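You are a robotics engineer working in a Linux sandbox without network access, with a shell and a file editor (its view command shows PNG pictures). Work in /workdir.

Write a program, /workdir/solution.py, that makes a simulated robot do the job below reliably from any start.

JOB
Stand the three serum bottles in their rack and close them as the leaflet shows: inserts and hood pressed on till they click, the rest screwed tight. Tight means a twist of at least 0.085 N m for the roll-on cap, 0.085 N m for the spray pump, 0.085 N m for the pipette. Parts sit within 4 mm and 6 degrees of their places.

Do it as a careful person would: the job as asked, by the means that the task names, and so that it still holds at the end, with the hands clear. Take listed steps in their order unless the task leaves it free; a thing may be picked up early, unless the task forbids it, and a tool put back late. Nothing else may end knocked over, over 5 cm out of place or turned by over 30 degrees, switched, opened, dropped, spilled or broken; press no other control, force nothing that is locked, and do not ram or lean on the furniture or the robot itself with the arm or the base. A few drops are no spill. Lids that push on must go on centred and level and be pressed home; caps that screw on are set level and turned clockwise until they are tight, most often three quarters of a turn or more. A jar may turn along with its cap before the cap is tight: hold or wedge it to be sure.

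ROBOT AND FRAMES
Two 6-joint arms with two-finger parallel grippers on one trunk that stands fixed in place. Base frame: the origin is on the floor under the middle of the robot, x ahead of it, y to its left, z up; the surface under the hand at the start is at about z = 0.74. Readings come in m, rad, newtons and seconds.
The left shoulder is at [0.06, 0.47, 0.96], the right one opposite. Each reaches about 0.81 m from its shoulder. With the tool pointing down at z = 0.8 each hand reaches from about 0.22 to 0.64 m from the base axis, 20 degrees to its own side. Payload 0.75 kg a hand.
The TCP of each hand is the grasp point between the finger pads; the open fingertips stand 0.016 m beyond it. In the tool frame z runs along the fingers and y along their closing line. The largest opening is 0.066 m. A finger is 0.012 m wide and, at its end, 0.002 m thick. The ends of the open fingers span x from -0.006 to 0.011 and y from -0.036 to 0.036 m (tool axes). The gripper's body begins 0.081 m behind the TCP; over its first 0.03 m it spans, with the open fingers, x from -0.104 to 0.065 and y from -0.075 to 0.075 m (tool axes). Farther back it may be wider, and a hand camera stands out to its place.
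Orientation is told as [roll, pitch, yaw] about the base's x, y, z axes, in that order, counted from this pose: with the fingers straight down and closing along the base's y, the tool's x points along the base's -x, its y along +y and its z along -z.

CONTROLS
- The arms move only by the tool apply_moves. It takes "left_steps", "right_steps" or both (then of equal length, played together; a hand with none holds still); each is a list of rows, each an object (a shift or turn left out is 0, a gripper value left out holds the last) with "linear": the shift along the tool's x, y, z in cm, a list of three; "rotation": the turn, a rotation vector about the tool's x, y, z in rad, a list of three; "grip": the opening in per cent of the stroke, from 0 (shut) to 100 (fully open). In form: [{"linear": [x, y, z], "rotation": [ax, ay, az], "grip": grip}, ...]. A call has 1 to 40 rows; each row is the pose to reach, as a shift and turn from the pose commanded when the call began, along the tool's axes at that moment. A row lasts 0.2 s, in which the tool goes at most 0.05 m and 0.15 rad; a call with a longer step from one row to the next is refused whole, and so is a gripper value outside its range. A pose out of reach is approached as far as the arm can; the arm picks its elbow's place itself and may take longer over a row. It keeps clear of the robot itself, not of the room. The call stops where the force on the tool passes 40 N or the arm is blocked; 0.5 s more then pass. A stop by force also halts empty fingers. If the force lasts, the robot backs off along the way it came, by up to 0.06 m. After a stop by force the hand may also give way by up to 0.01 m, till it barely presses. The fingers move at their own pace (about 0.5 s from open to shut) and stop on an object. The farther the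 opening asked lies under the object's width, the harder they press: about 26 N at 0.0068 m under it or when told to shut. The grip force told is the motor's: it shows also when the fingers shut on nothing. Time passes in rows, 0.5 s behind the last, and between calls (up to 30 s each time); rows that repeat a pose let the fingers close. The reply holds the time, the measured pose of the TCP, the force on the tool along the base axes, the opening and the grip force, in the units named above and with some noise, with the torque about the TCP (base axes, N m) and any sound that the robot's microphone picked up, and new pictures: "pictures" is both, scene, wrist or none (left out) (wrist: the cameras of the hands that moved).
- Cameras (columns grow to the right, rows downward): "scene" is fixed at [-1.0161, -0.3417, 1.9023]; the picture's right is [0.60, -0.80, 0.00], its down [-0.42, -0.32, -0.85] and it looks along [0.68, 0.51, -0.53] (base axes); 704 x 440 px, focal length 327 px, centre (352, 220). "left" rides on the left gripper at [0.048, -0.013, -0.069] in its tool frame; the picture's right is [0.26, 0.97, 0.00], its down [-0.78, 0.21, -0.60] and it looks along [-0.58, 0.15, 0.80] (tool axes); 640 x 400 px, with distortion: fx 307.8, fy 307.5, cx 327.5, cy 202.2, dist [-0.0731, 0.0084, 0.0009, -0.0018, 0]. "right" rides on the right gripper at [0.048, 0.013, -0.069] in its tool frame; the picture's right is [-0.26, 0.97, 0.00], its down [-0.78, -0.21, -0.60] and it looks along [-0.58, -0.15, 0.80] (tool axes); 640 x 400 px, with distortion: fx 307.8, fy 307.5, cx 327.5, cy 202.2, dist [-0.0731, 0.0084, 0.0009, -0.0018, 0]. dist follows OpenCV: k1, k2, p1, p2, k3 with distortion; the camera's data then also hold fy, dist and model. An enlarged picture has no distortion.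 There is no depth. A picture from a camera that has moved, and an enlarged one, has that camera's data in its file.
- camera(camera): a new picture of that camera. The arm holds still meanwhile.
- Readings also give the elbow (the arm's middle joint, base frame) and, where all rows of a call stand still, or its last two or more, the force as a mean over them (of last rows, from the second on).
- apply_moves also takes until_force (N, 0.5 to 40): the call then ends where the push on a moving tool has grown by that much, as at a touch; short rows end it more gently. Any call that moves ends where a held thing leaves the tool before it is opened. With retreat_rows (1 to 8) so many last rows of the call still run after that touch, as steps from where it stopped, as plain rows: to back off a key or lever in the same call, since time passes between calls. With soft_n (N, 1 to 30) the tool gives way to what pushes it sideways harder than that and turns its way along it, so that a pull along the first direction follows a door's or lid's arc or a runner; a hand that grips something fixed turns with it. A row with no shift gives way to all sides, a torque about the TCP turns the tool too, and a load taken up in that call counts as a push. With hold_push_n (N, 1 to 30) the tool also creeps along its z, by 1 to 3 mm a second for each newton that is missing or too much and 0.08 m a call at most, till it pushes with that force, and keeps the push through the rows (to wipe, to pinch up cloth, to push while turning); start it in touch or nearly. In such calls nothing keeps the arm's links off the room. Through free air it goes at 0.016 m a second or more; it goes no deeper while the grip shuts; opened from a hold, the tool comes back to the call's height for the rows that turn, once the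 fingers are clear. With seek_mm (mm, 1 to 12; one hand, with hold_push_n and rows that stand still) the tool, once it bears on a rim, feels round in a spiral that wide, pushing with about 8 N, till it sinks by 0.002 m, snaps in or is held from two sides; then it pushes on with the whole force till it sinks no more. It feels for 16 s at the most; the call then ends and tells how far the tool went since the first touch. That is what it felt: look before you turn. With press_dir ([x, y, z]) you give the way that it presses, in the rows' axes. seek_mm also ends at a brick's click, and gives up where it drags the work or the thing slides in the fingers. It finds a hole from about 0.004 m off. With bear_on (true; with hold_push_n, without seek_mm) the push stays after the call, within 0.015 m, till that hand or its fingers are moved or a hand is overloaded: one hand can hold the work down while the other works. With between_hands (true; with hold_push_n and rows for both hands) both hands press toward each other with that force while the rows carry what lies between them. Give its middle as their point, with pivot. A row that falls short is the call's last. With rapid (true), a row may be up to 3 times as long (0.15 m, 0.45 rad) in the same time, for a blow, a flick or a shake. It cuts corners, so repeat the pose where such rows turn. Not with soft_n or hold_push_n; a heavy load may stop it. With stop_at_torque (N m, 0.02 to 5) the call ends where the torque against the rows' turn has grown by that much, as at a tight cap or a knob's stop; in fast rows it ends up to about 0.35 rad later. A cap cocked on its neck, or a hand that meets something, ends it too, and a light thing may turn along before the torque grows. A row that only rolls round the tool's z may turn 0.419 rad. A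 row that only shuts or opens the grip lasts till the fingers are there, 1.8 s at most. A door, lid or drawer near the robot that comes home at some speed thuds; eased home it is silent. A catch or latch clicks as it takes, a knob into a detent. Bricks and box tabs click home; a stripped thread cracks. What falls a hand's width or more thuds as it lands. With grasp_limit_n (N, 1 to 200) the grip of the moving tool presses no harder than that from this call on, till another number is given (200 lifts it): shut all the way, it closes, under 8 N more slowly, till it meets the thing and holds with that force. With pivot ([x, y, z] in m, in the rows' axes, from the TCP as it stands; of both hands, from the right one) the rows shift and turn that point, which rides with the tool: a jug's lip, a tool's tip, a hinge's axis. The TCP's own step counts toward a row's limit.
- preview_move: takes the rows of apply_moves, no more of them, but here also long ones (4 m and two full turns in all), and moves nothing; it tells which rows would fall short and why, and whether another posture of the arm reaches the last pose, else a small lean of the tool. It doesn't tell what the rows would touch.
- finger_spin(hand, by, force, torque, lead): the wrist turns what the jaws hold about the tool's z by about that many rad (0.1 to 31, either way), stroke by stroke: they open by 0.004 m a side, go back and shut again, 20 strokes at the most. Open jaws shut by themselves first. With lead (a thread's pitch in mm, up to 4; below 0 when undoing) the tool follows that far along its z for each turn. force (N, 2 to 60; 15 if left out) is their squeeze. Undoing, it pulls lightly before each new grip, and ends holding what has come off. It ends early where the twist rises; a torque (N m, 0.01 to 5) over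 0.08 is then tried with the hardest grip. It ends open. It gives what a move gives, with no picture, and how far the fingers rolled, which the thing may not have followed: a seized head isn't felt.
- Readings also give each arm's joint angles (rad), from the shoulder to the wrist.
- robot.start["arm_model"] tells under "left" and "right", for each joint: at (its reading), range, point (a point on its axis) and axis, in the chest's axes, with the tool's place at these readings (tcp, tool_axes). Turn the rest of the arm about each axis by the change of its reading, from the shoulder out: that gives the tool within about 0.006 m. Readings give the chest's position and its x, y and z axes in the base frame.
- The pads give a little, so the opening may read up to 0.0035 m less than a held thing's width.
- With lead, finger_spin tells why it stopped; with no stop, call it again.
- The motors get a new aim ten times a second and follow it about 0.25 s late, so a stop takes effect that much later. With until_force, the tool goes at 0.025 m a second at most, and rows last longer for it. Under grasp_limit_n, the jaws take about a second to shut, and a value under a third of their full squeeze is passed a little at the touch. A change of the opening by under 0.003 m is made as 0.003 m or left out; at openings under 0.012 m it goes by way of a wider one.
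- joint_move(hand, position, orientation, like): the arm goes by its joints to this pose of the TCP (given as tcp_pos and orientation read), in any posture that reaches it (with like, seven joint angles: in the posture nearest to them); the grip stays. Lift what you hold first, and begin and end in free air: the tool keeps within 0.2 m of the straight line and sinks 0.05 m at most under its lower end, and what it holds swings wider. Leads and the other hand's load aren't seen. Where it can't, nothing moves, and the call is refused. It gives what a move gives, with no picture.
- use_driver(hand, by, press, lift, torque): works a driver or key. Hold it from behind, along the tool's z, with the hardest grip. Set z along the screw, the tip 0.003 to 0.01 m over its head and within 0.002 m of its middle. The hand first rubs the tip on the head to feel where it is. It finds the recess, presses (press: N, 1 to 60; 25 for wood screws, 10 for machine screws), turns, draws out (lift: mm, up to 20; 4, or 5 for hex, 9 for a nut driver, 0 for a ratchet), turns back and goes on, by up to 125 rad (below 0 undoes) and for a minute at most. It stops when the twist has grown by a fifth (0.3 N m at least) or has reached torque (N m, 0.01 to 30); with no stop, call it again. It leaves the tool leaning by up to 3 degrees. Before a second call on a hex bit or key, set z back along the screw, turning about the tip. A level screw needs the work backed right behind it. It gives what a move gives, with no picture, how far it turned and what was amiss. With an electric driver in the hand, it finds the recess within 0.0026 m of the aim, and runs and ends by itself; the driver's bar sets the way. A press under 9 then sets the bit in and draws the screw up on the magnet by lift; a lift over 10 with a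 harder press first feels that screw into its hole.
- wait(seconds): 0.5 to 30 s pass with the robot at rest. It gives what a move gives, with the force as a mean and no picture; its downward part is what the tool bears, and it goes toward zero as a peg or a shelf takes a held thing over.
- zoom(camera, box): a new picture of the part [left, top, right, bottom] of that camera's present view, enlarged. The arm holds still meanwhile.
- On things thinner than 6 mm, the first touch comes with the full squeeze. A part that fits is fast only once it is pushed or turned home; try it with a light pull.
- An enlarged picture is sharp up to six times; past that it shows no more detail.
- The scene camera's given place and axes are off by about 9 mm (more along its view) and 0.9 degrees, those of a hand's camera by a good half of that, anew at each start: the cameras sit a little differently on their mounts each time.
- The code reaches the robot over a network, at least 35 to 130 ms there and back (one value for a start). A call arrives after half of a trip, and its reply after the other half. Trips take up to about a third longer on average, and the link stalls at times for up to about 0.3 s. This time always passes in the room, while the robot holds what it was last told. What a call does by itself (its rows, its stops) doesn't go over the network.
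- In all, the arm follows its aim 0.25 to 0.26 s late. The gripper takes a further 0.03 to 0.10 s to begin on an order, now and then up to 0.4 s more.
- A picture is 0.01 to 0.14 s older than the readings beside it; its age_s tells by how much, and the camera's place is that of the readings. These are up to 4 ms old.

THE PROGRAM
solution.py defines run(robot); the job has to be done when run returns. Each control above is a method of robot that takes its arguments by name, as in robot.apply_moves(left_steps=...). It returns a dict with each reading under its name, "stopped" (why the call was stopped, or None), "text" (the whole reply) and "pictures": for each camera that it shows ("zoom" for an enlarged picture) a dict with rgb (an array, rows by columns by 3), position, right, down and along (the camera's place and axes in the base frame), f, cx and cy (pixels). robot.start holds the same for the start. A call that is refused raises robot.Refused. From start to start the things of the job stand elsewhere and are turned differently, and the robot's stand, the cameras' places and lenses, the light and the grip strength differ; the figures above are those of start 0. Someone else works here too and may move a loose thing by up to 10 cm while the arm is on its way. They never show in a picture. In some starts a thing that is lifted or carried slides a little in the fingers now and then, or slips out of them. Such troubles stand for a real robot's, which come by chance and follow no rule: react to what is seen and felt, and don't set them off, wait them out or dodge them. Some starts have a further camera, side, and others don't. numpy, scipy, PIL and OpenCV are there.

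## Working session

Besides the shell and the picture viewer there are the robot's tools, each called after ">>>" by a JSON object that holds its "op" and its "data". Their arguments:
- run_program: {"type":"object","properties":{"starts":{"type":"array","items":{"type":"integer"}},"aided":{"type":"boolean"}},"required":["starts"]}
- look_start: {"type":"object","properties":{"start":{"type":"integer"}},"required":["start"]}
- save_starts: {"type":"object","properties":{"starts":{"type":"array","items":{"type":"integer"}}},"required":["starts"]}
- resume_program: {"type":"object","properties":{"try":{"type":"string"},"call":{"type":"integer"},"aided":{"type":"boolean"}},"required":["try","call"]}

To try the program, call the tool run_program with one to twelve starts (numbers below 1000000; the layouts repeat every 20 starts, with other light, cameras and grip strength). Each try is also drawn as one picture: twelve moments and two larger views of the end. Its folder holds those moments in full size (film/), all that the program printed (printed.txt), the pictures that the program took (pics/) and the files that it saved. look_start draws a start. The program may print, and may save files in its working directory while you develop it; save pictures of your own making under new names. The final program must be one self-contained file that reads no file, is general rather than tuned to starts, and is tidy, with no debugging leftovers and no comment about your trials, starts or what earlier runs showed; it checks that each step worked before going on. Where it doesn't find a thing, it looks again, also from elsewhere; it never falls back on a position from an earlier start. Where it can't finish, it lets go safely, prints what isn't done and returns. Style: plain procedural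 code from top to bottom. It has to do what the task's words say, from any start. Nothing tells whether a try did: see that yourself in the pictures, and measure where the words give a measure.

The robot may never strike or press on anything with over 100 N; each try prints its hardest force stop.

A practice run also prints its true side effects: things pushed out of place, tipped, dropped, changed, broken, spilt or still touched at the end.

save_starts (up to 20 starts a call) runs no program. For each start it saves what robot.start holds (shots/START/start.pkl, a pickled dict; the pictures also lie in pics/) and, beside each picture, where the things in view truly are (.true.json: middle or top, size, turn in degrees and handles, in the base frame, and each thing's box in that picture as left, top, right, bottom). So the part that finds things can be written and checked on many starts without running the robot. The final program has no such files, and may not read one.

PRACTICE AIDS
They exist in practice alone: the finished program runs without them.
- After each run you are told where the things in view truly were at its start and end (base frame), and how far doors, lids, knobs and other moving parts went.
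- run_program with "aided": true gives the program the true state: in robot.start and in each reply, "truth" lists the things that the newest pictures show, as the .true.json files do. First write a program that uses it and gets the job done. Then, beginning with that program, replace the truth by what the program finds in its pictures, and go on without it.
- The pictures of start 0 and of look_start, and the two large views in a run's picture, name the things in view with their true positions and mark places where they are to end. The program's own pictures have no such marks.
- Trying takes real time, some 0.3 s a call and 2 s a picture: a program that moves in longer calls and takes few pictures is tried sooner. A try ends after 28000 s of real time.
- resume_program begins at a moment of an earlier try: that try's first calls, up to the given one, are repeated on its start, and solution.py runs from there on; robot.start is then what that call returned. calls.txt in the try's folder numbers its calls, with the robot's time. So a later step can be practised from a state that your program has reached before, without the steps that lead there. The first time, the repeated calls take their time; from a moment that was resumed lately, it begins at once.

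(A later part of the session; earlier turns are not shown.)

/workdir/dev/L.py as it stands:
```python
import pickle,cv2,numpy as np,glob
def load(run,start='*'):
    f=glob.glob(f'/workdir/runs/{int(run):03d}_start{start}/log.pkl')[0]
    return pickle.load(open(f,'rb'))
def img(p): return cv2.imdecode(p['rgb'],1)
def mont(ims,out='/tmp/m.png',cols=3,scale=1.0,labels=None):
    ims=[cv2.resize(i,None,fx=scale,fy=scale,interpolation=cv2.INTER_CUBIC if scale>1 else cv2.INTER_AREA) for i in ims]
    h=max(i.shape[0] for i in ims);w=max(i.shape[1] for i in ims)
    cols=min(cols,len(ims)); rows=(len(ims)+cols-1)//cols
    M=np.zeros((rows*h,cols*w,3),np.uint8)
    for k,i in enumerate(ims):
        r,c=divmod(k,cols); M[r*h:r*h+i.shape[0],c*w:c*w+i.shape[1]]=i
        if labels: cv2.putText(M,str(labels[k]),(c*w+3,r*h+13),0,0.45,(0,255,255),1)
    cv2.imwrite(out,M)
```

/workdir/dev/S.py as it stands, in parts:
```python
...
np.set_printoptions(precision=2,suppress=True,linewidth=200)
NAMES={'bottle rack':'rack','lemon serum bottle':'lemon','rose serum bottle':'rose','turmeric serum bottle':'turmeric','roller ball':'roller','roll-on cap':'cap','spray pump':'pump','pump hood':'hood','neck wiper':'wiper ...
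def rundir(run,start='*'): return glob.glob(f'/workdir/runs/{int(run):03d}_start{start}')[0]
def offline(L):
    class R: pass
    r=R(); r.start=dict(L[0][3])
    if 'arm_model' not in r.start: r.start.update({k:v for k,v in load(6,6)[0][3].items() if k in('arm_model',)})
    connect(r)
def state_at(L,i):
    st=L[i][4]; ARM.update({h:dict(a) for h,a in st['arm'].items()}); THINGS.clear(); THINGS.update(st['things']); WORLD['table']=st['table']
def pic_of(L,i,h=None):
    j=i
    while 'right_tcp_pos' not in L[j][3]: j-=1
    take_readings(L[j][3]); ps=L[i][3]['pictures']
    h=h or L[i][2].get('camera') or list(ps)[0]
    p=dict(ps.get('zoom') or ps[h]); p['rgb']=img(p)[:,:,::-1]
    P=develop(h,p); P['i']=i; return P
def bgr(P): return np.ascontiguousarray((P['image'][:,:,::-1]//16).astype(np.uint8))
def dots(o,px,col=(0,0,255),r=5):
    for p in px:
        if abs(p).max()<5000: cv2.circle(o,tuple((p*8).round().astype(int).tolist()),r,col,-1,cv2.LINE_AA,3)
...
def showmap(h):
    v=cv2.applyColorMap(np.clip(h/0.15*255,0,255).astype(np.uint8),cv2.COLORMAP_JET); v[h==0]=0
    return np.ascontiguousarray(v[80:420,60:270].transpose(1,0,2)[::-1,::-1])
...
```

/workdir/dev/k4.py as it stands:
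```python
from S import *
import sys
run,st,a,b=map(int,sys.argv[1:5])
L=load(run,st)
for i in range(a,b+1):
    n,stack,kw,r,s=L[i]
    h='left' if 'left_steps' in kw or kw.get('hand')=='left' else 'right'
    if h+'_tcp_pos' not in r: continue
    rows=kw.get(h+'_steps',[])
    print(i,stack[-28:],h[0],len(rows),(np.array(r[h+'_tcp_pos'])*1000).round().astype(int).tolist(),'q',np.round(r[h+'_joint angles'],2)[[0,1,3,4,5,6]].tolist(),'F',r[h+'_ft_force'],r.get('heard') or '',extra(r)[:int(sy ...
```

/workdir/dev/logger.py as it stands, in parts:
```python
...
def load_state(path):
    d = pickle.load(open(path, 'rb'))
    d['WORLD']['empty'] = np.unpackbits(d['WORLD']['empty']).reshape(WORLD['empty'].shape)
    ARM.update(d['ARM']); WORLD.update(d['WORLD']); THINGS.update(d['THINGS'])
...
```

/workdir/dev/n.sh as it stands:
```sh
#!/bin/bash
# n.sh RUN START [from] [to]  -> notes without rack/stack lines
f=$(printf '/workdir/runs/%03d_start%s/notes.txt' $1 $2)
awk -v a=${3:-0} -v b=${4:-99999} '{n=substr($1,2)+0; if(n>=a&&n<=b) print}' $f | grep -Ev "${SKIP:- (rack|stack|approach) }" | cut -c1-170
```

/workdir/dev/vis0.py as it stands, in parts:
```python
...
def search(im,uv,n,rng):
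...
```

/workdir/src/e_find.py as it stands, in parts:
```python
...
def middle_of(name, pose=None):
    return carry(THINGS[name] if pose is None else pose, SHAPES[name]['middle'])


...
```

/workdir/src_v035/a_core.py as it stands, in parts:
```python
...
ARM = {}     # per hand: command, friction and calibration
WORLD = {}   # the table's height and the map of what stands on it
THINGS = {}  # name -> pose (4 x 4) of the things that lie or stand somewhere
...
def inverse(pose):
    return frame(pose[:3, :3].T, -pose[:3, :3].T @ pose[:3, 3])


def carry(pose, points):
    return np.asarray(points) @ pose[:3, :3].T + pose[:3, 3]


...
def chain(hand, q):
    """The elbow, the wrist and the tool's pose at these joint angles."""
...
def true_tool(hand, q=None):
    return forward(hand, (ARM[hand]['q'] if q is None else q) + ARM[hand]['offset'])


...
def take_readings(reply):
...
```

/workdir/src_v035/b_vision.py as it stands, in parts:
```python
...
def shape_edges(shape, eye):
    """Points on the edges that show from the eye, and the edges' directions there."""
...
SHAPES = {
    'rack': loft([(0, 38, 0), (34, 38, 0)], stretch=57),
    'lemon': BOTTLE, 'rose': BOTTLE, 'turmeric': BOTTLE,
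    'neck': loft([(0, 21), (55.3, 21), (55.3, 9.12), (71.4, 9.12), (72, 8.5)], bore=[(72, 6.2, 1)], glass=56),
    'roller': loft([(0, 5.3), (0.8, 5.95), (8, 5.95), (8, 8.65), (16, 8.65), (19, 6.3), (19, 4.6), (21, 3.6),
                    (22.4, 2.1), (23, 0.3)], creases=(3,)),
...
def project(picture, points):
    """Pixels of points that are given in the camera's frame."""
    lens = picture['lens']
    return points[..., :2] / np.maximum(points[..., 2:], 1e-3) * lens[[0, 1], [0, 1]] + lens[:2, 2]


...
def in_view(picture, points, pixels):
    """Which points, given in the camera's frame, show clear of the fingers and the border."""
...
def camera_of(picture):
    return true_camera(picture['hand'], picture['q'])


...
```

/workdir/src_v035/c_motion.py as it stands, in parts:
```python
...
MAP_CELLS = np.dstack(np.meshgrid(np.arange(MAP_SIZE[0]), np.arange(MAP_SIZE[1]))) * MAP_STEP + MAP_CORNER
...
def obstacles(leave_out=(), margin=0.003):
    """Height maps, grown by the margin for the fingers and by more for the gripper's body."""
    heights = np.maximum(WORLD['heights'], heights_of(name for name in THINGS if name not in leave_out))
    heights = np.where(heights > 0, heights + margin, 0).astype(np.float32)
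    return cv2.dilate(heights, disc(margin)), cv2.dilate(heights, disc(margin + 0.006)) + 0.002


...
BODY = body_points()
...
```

```bash
cd /workdir
cd dev; ./n.sh 35 76 | grep -m1 -A12 "STEP pump" | cut -c1-130; python3 - <<'EOF'
from S import *
L=load(35,76); last=None
for i,l in enumerate(L):
    for t in l[3].get('truth') or []:
        if t['name']=='spray pump' and (last is None or np.linalg.norm(np.subtract(t['centre'],last))>0.003): last=t['centre']; print(i,last,t['tilt'],t['yaw'],str(l[1])[-30:])
EOF
echo; ./n.sh 35 81 | grep -B7 -A9 "does not sit" | cut -c1-130;  ./n.sh 35 80 | grep -B3 -m1 "stopped" | cut -c1-100
```

```text
#669 STEP pump
#678 inspect pump 0.03 0.08 [326.4,-236.1,753.6]
#776 TROUBLE the pump was not found 
#779 STEP pump
#880 TROUBLE the pump was not found 
#883 STEP pump
#982 TROUBLE the pump was not found 
#985 STEP pump
#1087 TROUBLE the pump was not found 
#1090 STEP pump
#1190 TROUBLE the pump was not found 
#1193 STEP pump
#1294 TROUBLE the pump was not found 
0 [0.32, -0.242, 0.753] 90 -41.0 None
670 [0.32, -0.157, 0.753] 91 -152.0 h/locate/inspect/travel/follow
671 [0.32, -0.147, 0.757] 105 176.0 step/fetch/locate/inspect/look

#1001 held pump 23.8 0.90 [0.0,0.0,-0.1,0.5]
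#1019 left pump 14.5 [-1.1,-1.8] 7.3 pum@[520,-15,814] y-150 t4 ros@[519,-14,789] y73 t4
#1024 seat pump 0.26 0.96 [-1.1,1.2,-1.3] 0.22 pum@[517,-12,813] y-149 t0
#1027 seat pump 0.25 0.62 [1.2,-0.7,14.7] 1.55 pum@[517,-12,813] y-149 t0
#1030 seat pump 0.96 0.98 [0.5,3.9,8.6] 0.42 pum@[517,-12,813] y-149 t0
#1033 seat pump 0.97 1.00 [1.0,3.2,8.5] 0.26 pum@[517,-12,813] y-149 t0
#1037 seat pump 0.94 1.00 [0.5,3.2,7.3] 0.40 pum@[517,-12,813] y-149 t0
#1043 TROUBLE the pump does not sit in its place 
#1046 STEP pump
#1059 inspect pump 0.92 0.86 [516.1,-13.6,769.7]
#1059 direct pump 1.35 right -24.0
#1073 held pump 23.8 0.60 [-0.1,0.0,0.0,-29.5]
#1076 held pump 23.8 0.60 [-0.0,0.0,-0.0,-2.3]
#1099 held pump 23.8 0.56 [-0.1,0.1,0.2,34.0]
#1108 STEP pump
#1117 inspect pump 0.64 0.87 [371.4,-225.8,754.4]
#1117 direct pump 2.62 right -60.0
#753 relay pump 2.54 right [413.3,-457.2,752.2]
#765 held pump 24.0 0.87 [-0.3,-0.3,0.4,-8.3]
#769 held pump 24.0 0.82 [-0.4,0.1,0.7,-0.6]
#784 stopped stopped in row 15 (right hand): the arm was blocked (forearm on something outside); the
```

```bash
cd /workdir/dev && python3 k4.py 35 80 781 786 60; ./n.sh 35 81 940 1019 | grep -E "left|stack|TROUBLE" | cut -c1-120 | head -20; SKIP=zzz ./n.sh 35 81 1019 1500 | grep -E " rack |TROUBLE" | cut -c1-90 | head -24; python3 - <<'EOF'
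from S import *
L=load(35,76); offline(L); state_at(L,700); ims=[]
c=np.array([0.32,-0.147,0.757])
for i in range(670,776):
    if L[i][0]=='apply_moves' and L[i][3]['pictures']:
        P=pic_of(L,i); p=carry(inverse(camera_of(P)),c); px=project(P,p)
        if in_view(P,p[None],px[None])[0] and len(ims)<5:
            half=0.06*P['lens'][0,0]/p[2]; k=110/half
            ims.append(cv2.warpAffine(bgr(P),np.array([[k,0,110-k*px[0]],[0,k,110-k*px[1]]]),(220,220),flags=cv2.INTER_CUBIC))
L=load(35,87); offline(L); load_state(sorted(glob.glob(rundir(35,87)+'/st_turmeric_*.pkl'))[-1])
v=showmap(obstacles((),0)[0]); print(middle_of('turmeric'),THINGS['turmeric'][:3,2])
v=cv2.resize(v[30:190,60:280],None,fx=2,fy=2,interpolation=0); top=np.hstack(ims)
cv2.imwrite('/tmp/m.png',np.vstack([top,np.pad(v,((0,0),(0,top.shape[1]-v.shape[1]),(0,0)))]))
EOF
```

```text
781 locate/inspect/travel/follow r 29 [516, -498, 826] q [-0.11, 1.07, 0.75, 0.12, 2.01, -1.95] F [-7.0, 1.3, -0.9]  
782 ep/fetch/locate/inspect/look r 1 [516, -498, 826] q [-0.11, 1.07, 0.75, 0.12, 2.01, -1.95] F [-6.3, 1.1, -0.5]  
784 locate/inspect/travel/follow r 25 [455, -511, 907] q [-0.35, 0.3, 1.79, 0.56, 1.23, -2.51] F [-4.4, 1.6, 0.6]  the right forearm leant on something, up to 18 N stops so fa
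785 free_hands/relax/follow r 3 [457, -511, 909] q [-0.35, 0.3, 1.79, 0.56, 1.23, -2.51] F [-0.4, 0.3, -1.6]  stops so far: 1
786 free_hands/set_fingers r 3 [457, -511, 909] q [-0.35, 0.3, 1.78, 0.56, 1.23, -2.51] F [2.0, -0.7, -1.6]  stops so far: 1
#945 left pump 14.5 [1.1,-0.0] 15.1 pum@[518,-18,822] y-147 t0 ros@[518,-13,788] y73 t2
#958 left pump 14.5 [0.5,-1.0] 14.7 pum@[518,-15,821] y-148 t0 ros@[518,-13,788] y73 t0
#967 left pump 14.5 [0.5,1.0] 14.6 pum@[519,-16,821] y-148 t0 ros@[518,-13,788] y73 t0
#977 left pump 14.5 [-0.3,0.0] 14.7 pum@[517,-16,821] y-147 t0 ros@[518,-13,788] y73 t1
#987 left pump 14.5 [-0.2,-0.3] 15.2 pum@[519,-17,822] y-148 t0 ros@[518,-13,788] y73 t2
#998 left pump 14.5 [-2.1,0.0] 14.6 pum@[518,-16,821] y-147 t0 ros@[518,-13,788] y73 t0
#1019 left pump 14.5 [-1.1,-1.8] 7.3 pum@[520,-15,814] y-150 t4 ros@[519,-14,789] y73 t4
#1023 rack 0.61 [0.3,0.1,0.0,-4.9] 0.68 True
#1026 rack 0.65 [0.2,0.0,0.1,-5.3] 0.70 True
#1029 rack 0.52 [1.3,0.4,-1.3,-4.7] 0.66 True
#1032 rack 0.77 [0.0,0.7,-1.5,-2.4] 0.69 True
#1036 rack 0.81 [0.5,1.2,-0.4,-4.1] 0.78 False
#1043 rack 0.71 [0.8,0.6,-0.6,-3.7] 0.85 True
#1043 TROUBLE the pump does not sit in its place 
#1076 rack 0.37 [0.6,0.9,-0.2,-4.2] 0.42 True
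#1083 rack 0.27 [0.2,-0.2,-0.0,-5.0] 0.37 True
#1083 rack 0.34 [0.2,0.2,0.1,-3.7] 0.44 True
#1083 rack 0.47 [0.0,-0.2,-0.1,-5.7] 0.67 True
#1094 TROUBLE the rack was not found 
#1132 rack 0.00 [0.0,0.0,0.0,0.0] 0.00 False
#1139 rack 0.42 [0.2,0.4,-0.3,-4.4] 0.56 True
#1139 rack 0.37 [-0.1,-0.5,0.0,-5.0] 0.42 False
#1139 rack 0.27 [0.0,1.6,-0.4,0.4] 0.38 True
#1150 TROUBLE the rack was not found 
#1184 rack 0.00 [0.0,0.0,0.0,0.0] 0.00 False
#1192 rack 0.39 [-0.3,-0.7,0.1,-6.2] 0.62 True
#1196 rack 0.00 [0.0,0.0,0.0,0.0] 0.00 False
#1200 rack 0.00 [0.0,0.0,0.0,0.0] 0.00 False
#1221 rack 0.00 [0.0,0.0,0.0,0.0] 0.00 False
#1243 rack 0.00 [0.0,0.0,0.0,0.0] 0.00 False
#1265 rack 0.00 [0.0,0.0,0.0,0.0] 0.00 False
[0.5  0.1  0.76] [-0.39  0.92  0.01]
```

View /tmp/m.png

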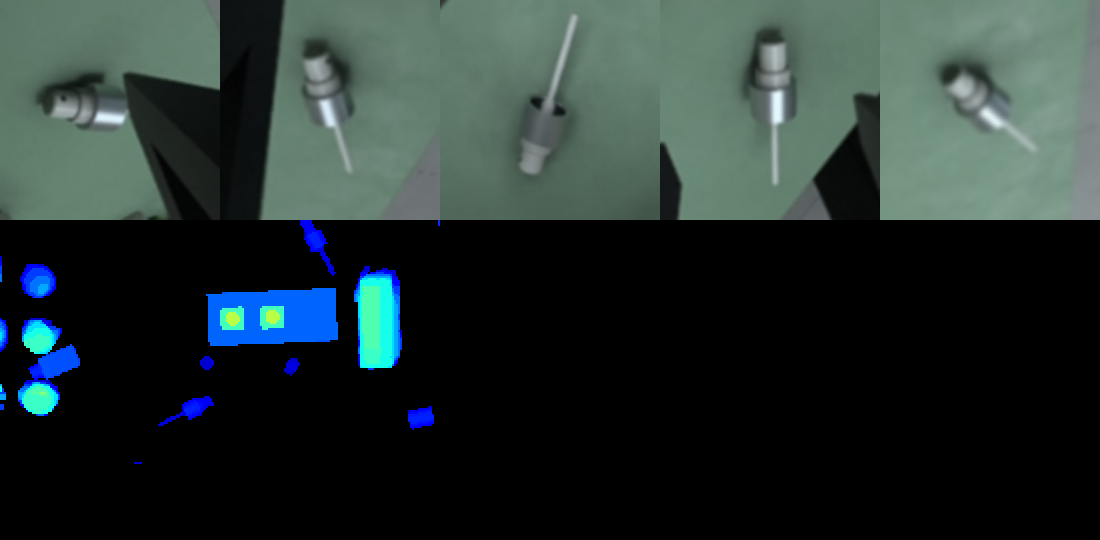

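```bash
cd /workdir/dev
SKIP=zzz ./n.sh 35 81 925 958 | cut -c1-110; python3 - <<'EOF'
from S import *
L=load(35,80); offline(L); take_readings(L[784][3]); print([np.round(p,2) for p in chain('right',ARM['right']['q'])[:2]])
a=img(L[0][3]['pictures']['scene']); S0=L[0][3]['pictures']['scene']
ims=[a]
L=load(35,81); offline(L)
zs=[i for i in range(930,946) if L[i][0]=='zoom'][-2:]; row=[]
for i in zs:
    state_at(L,i+1); P=pic_of(L,i); o=bgr(P); h=P['hand']
    for n,pose in (('pump',true_tool(h)@ARM[h]['grip']),('rose',THINGS['rose'])):
        C=inverse(camera_of(P))@pose; dots(o,project(P,carry(C,shape_edges(SHAPES[n],inverse(C)[:3,3])[0])),(0,0,255) if n=='pump' else (0,255,0),9)
    row.append(cv2.resize(o,(352,220)))
cv2.imwrite('/tmp/m.png',np.vstack([a,np.hstack(row)]))
EOF
```

```text
#926 held pump 23.8 0.92 [-0.0,-0.0,-0.0,-1.7]
#926 rack 0.60 [-0.0,-0.2,-0.0,-3.1] 0.69 True
#927 stack 0.58 [1.5,-0.2,0.0]
#934 left pump 14.5 [-0.6,1.0] 14.7 pum@[518,-16,821] y-148 t0 ros@[518,-13,788] y73 t1
#937 held pump 23.8 0.87 [-0.0,0.0,0.1,-2.6]
#937 rack 0.58 [-0.1,-0.9,0.2,-3.9] 0.59 True
#938 stack 0.47 [1.3,-0.4,0.0]
#945 left pump 14.5 [1.1,-0.0] 15.1 pum@[518,-18,822] y-147 t0 ros@[518,-13,788] y73 t2
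#948 held pump 23.8 0.88 [0.0,-0.0,-0.0,-0.3]
#948 rack 0.59 [0.4,0.6,0.1,-4.8] 0.69 True
#949 stack 1.00 [1.4,3.0,-0.1]
#958 left pump 14.5 [0.5,-1.0] 14.7 pum@[518,-15,821] y-148 t0 ros@[518,-13,788] y73 t0
[array([ 0.2 , -0.52,  1.23]), array([ 0.44, -0.61,  1.08])]
```

View /tmp/m.png

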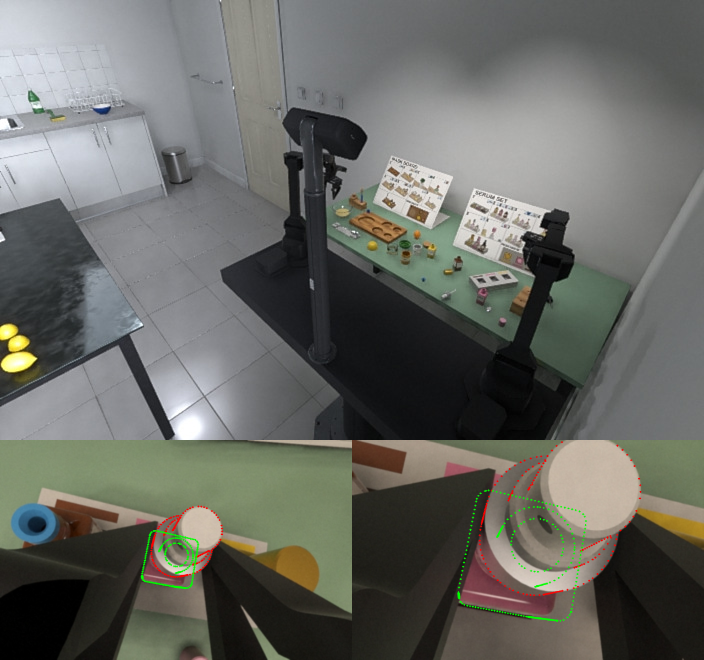

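```bash
cd /workdir/dev && python3 - <<'EOF'
from S import *
import re
for run in (33,34,35):
  for d in sorted(glob.glob('/workdir/runs/%03d_start*'%run)):
    st=int(d.split('start')[1]); L=load(run,st); offline(L); load_state(sorted(glob.glob(d+'/st_rose*.pkl'))[0])
    ys=MAP_CELLS[...,1][WORLD['top']>0]; wy=[];ty=[];lean=[]
    for i,l in enumerate(L[1:],1):
        if 'right_tcp_pos' in l[3]:
            w=chain('right',l[4]['arm']['right']['q']); wy.append(w[1][1]); ty.append(carry(w[2],BODY)[:,1].min())
            m=re.search(r'[^\n]*(leant|bump|struck|rubb)[^\n]*',l[3]['text'])
            if m: lean.append((i,l[1][-22:],m.group(0)[-45:]))
    print('%d:%d L%d edge %.0f wrist %.0f body %.0f'%(run,st,st%20,ys.min()*1e3,min(wy)*1e3,min(ty)*1e3),lean[:2] or '',end=' | ')
EOF
```

```text
33:57 L17 edge -624 wrist -500 body -558  | 33:58 L18 edge -615 wrist -610 body -668  | 33:59 L19 edge -669 wrist -643 body -703  | 33:60 L0 edge -630 wrist -607 body -665 [(78, 'alibrate/travel/follow', 'e right forearm leant on something, up to 5 N'), (80, 'alibrate/travel/follow', 'e right forearm leant on something, up to 7 N')] | 33:61 L1 edge -621 wrist -589 body -647  | 33:63 L3 edge -621 wrist -595 body -654  | 33:64 L4 edge -624 wrist -605 body -654  | 33:67 L7 edge -666 wrist -639 body -691  | 33:73 L13 edge -630 wrist -605 body -654  | 33:74 L14 edge -621 wrist -604 body -660  | 34:57 L17 edge -627 wrist -593 body -656  | 34:58 L18 edge -615 wrist -611 body -669  | 34:62 L2 edge -615 wrist -612 body -671  | 34:65 L5 edge -612 wrist -595 body -657  | 34:66 L6 edge -624 wrist -612 body -666  | 34:68 L8 edge -621 wrist -594 body -653  | 34:69 L9 edge -618 wrist -603 body -660  | 34:70 L10 edge -669 wrist -655 body -711  | 34:71 L11 edge -726 wrist -674 body -726  | 34:72 L12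 edge -618 wrist -602 body -658  | 35:75 L15 edge -627 wrist -577 body -646  | 35:76 L16 edge -618 wrist -581 body -647  | 35:77 L17 edge -627 wrist -588 body -649  | 35:78 L18 edge -618 wrist -581 body -636  | 35:79 L19 edge -669 wrist -652 body -704  | 35:80 L0 edge -627 wrist -611 body -669 [(784, '/inspect/travel/follow', ' right forearm leant on something, up to 18 N'), (787, 'ree_hands/slide/follow', ' right forearm leant on something, up to 23 N')] | 35:81 L1 edge -621 wrist -592 body -650  | 35:82 L2 edge -621 wrist -609 body -668  | 35:87 L7 edge -663 wrist -637 body -686  | 35:94 L14 edge -621 wrist -593 body -647  | 
```

```bash
cd /workdir; wc -l src/*.py; ls; ls dev
```

```text
ctx5: run 030: start 3 whole job OK (25 min real, 1004 calls). Bottles catch 18.4 mm above home when >0.6 off centre (invisible step) -> must get below 14 before letting go.
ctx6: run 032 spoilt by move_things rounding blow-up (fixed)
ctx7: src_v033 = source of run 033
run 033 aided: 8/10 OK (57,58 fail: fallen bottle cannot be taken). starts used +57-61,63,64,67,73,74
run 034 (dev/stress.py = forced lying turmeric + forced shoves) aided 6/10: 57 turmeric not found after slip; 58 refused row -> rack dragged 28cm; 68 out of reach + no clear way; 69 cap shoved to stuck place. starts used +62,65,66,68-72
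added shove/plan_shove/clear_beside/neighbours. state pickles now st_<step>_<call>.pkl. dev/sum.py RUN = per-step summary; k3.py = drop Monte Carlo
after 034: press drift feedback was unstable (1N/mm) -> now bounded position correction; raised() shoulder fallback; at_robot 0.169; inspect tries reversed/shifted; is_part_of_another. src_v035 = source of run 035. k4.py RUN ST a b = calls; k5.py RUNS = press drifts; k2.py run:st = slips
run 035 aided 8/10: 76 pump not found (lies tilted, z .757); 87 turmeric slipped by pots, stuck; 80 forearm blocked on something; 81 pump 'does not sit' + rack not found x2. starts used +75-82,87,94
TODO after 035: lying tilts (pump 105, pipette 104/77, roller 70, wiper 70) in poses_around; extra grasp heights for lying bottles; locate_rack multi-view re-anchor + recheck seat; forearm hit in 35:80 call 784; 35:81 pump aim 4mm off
   317 src/a_core.py
   428 src/b_vision.py
   260 src/c_motion.py
    96 src/d_calibrate.py
   232 src/e_find.py
   214 src/f_handle.py
   438 src/g_steps.py
   202 src/h_close.py
  2187 total
build.py
dev
lay.py
mont.py
pics
runs
shots
solution.py
src
src_v030
src_v035
start0
L.py
S.py
a1.py
a2.py
a3.py
a4.py
a5.py
a6.py
a7.py
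a8.py
a9.py
b1.py
b2.py
base0.py
c1.py
c2.py
c3.py
c4.py
c5.py
c6.py
c7.py
c8.py
cal.pkl
cal1.pkl
cal3.pkl
e1.py
e2.py
e3.py
e31.py
e32.py
e33.py
e34.py
e35.py
e36.py
e37.py
e4.py
e5.py
e6.py
e7.py
e8.py
e9.py
ed.py
fake.py
full.py
g1.py
g2.py
g3.py
g4.py
g5.py
g6.py
g7.py
g8.py
h1.py
h10.py
h2.py
h3.py
h4.py
h5.py
h6.py
h7.py
h8.py
h9.py
k1.py
k2.py
k3.py
k4.py
k5.py
k6.py
k7.py
kin0.py
logger.py
n.sh
p1.py
p2.py
p3.py
stress.py
sum.py
sv1.pkl
sv3.pkl
t1.py
vis0.py
w1.py
xp.py
xq.py
```

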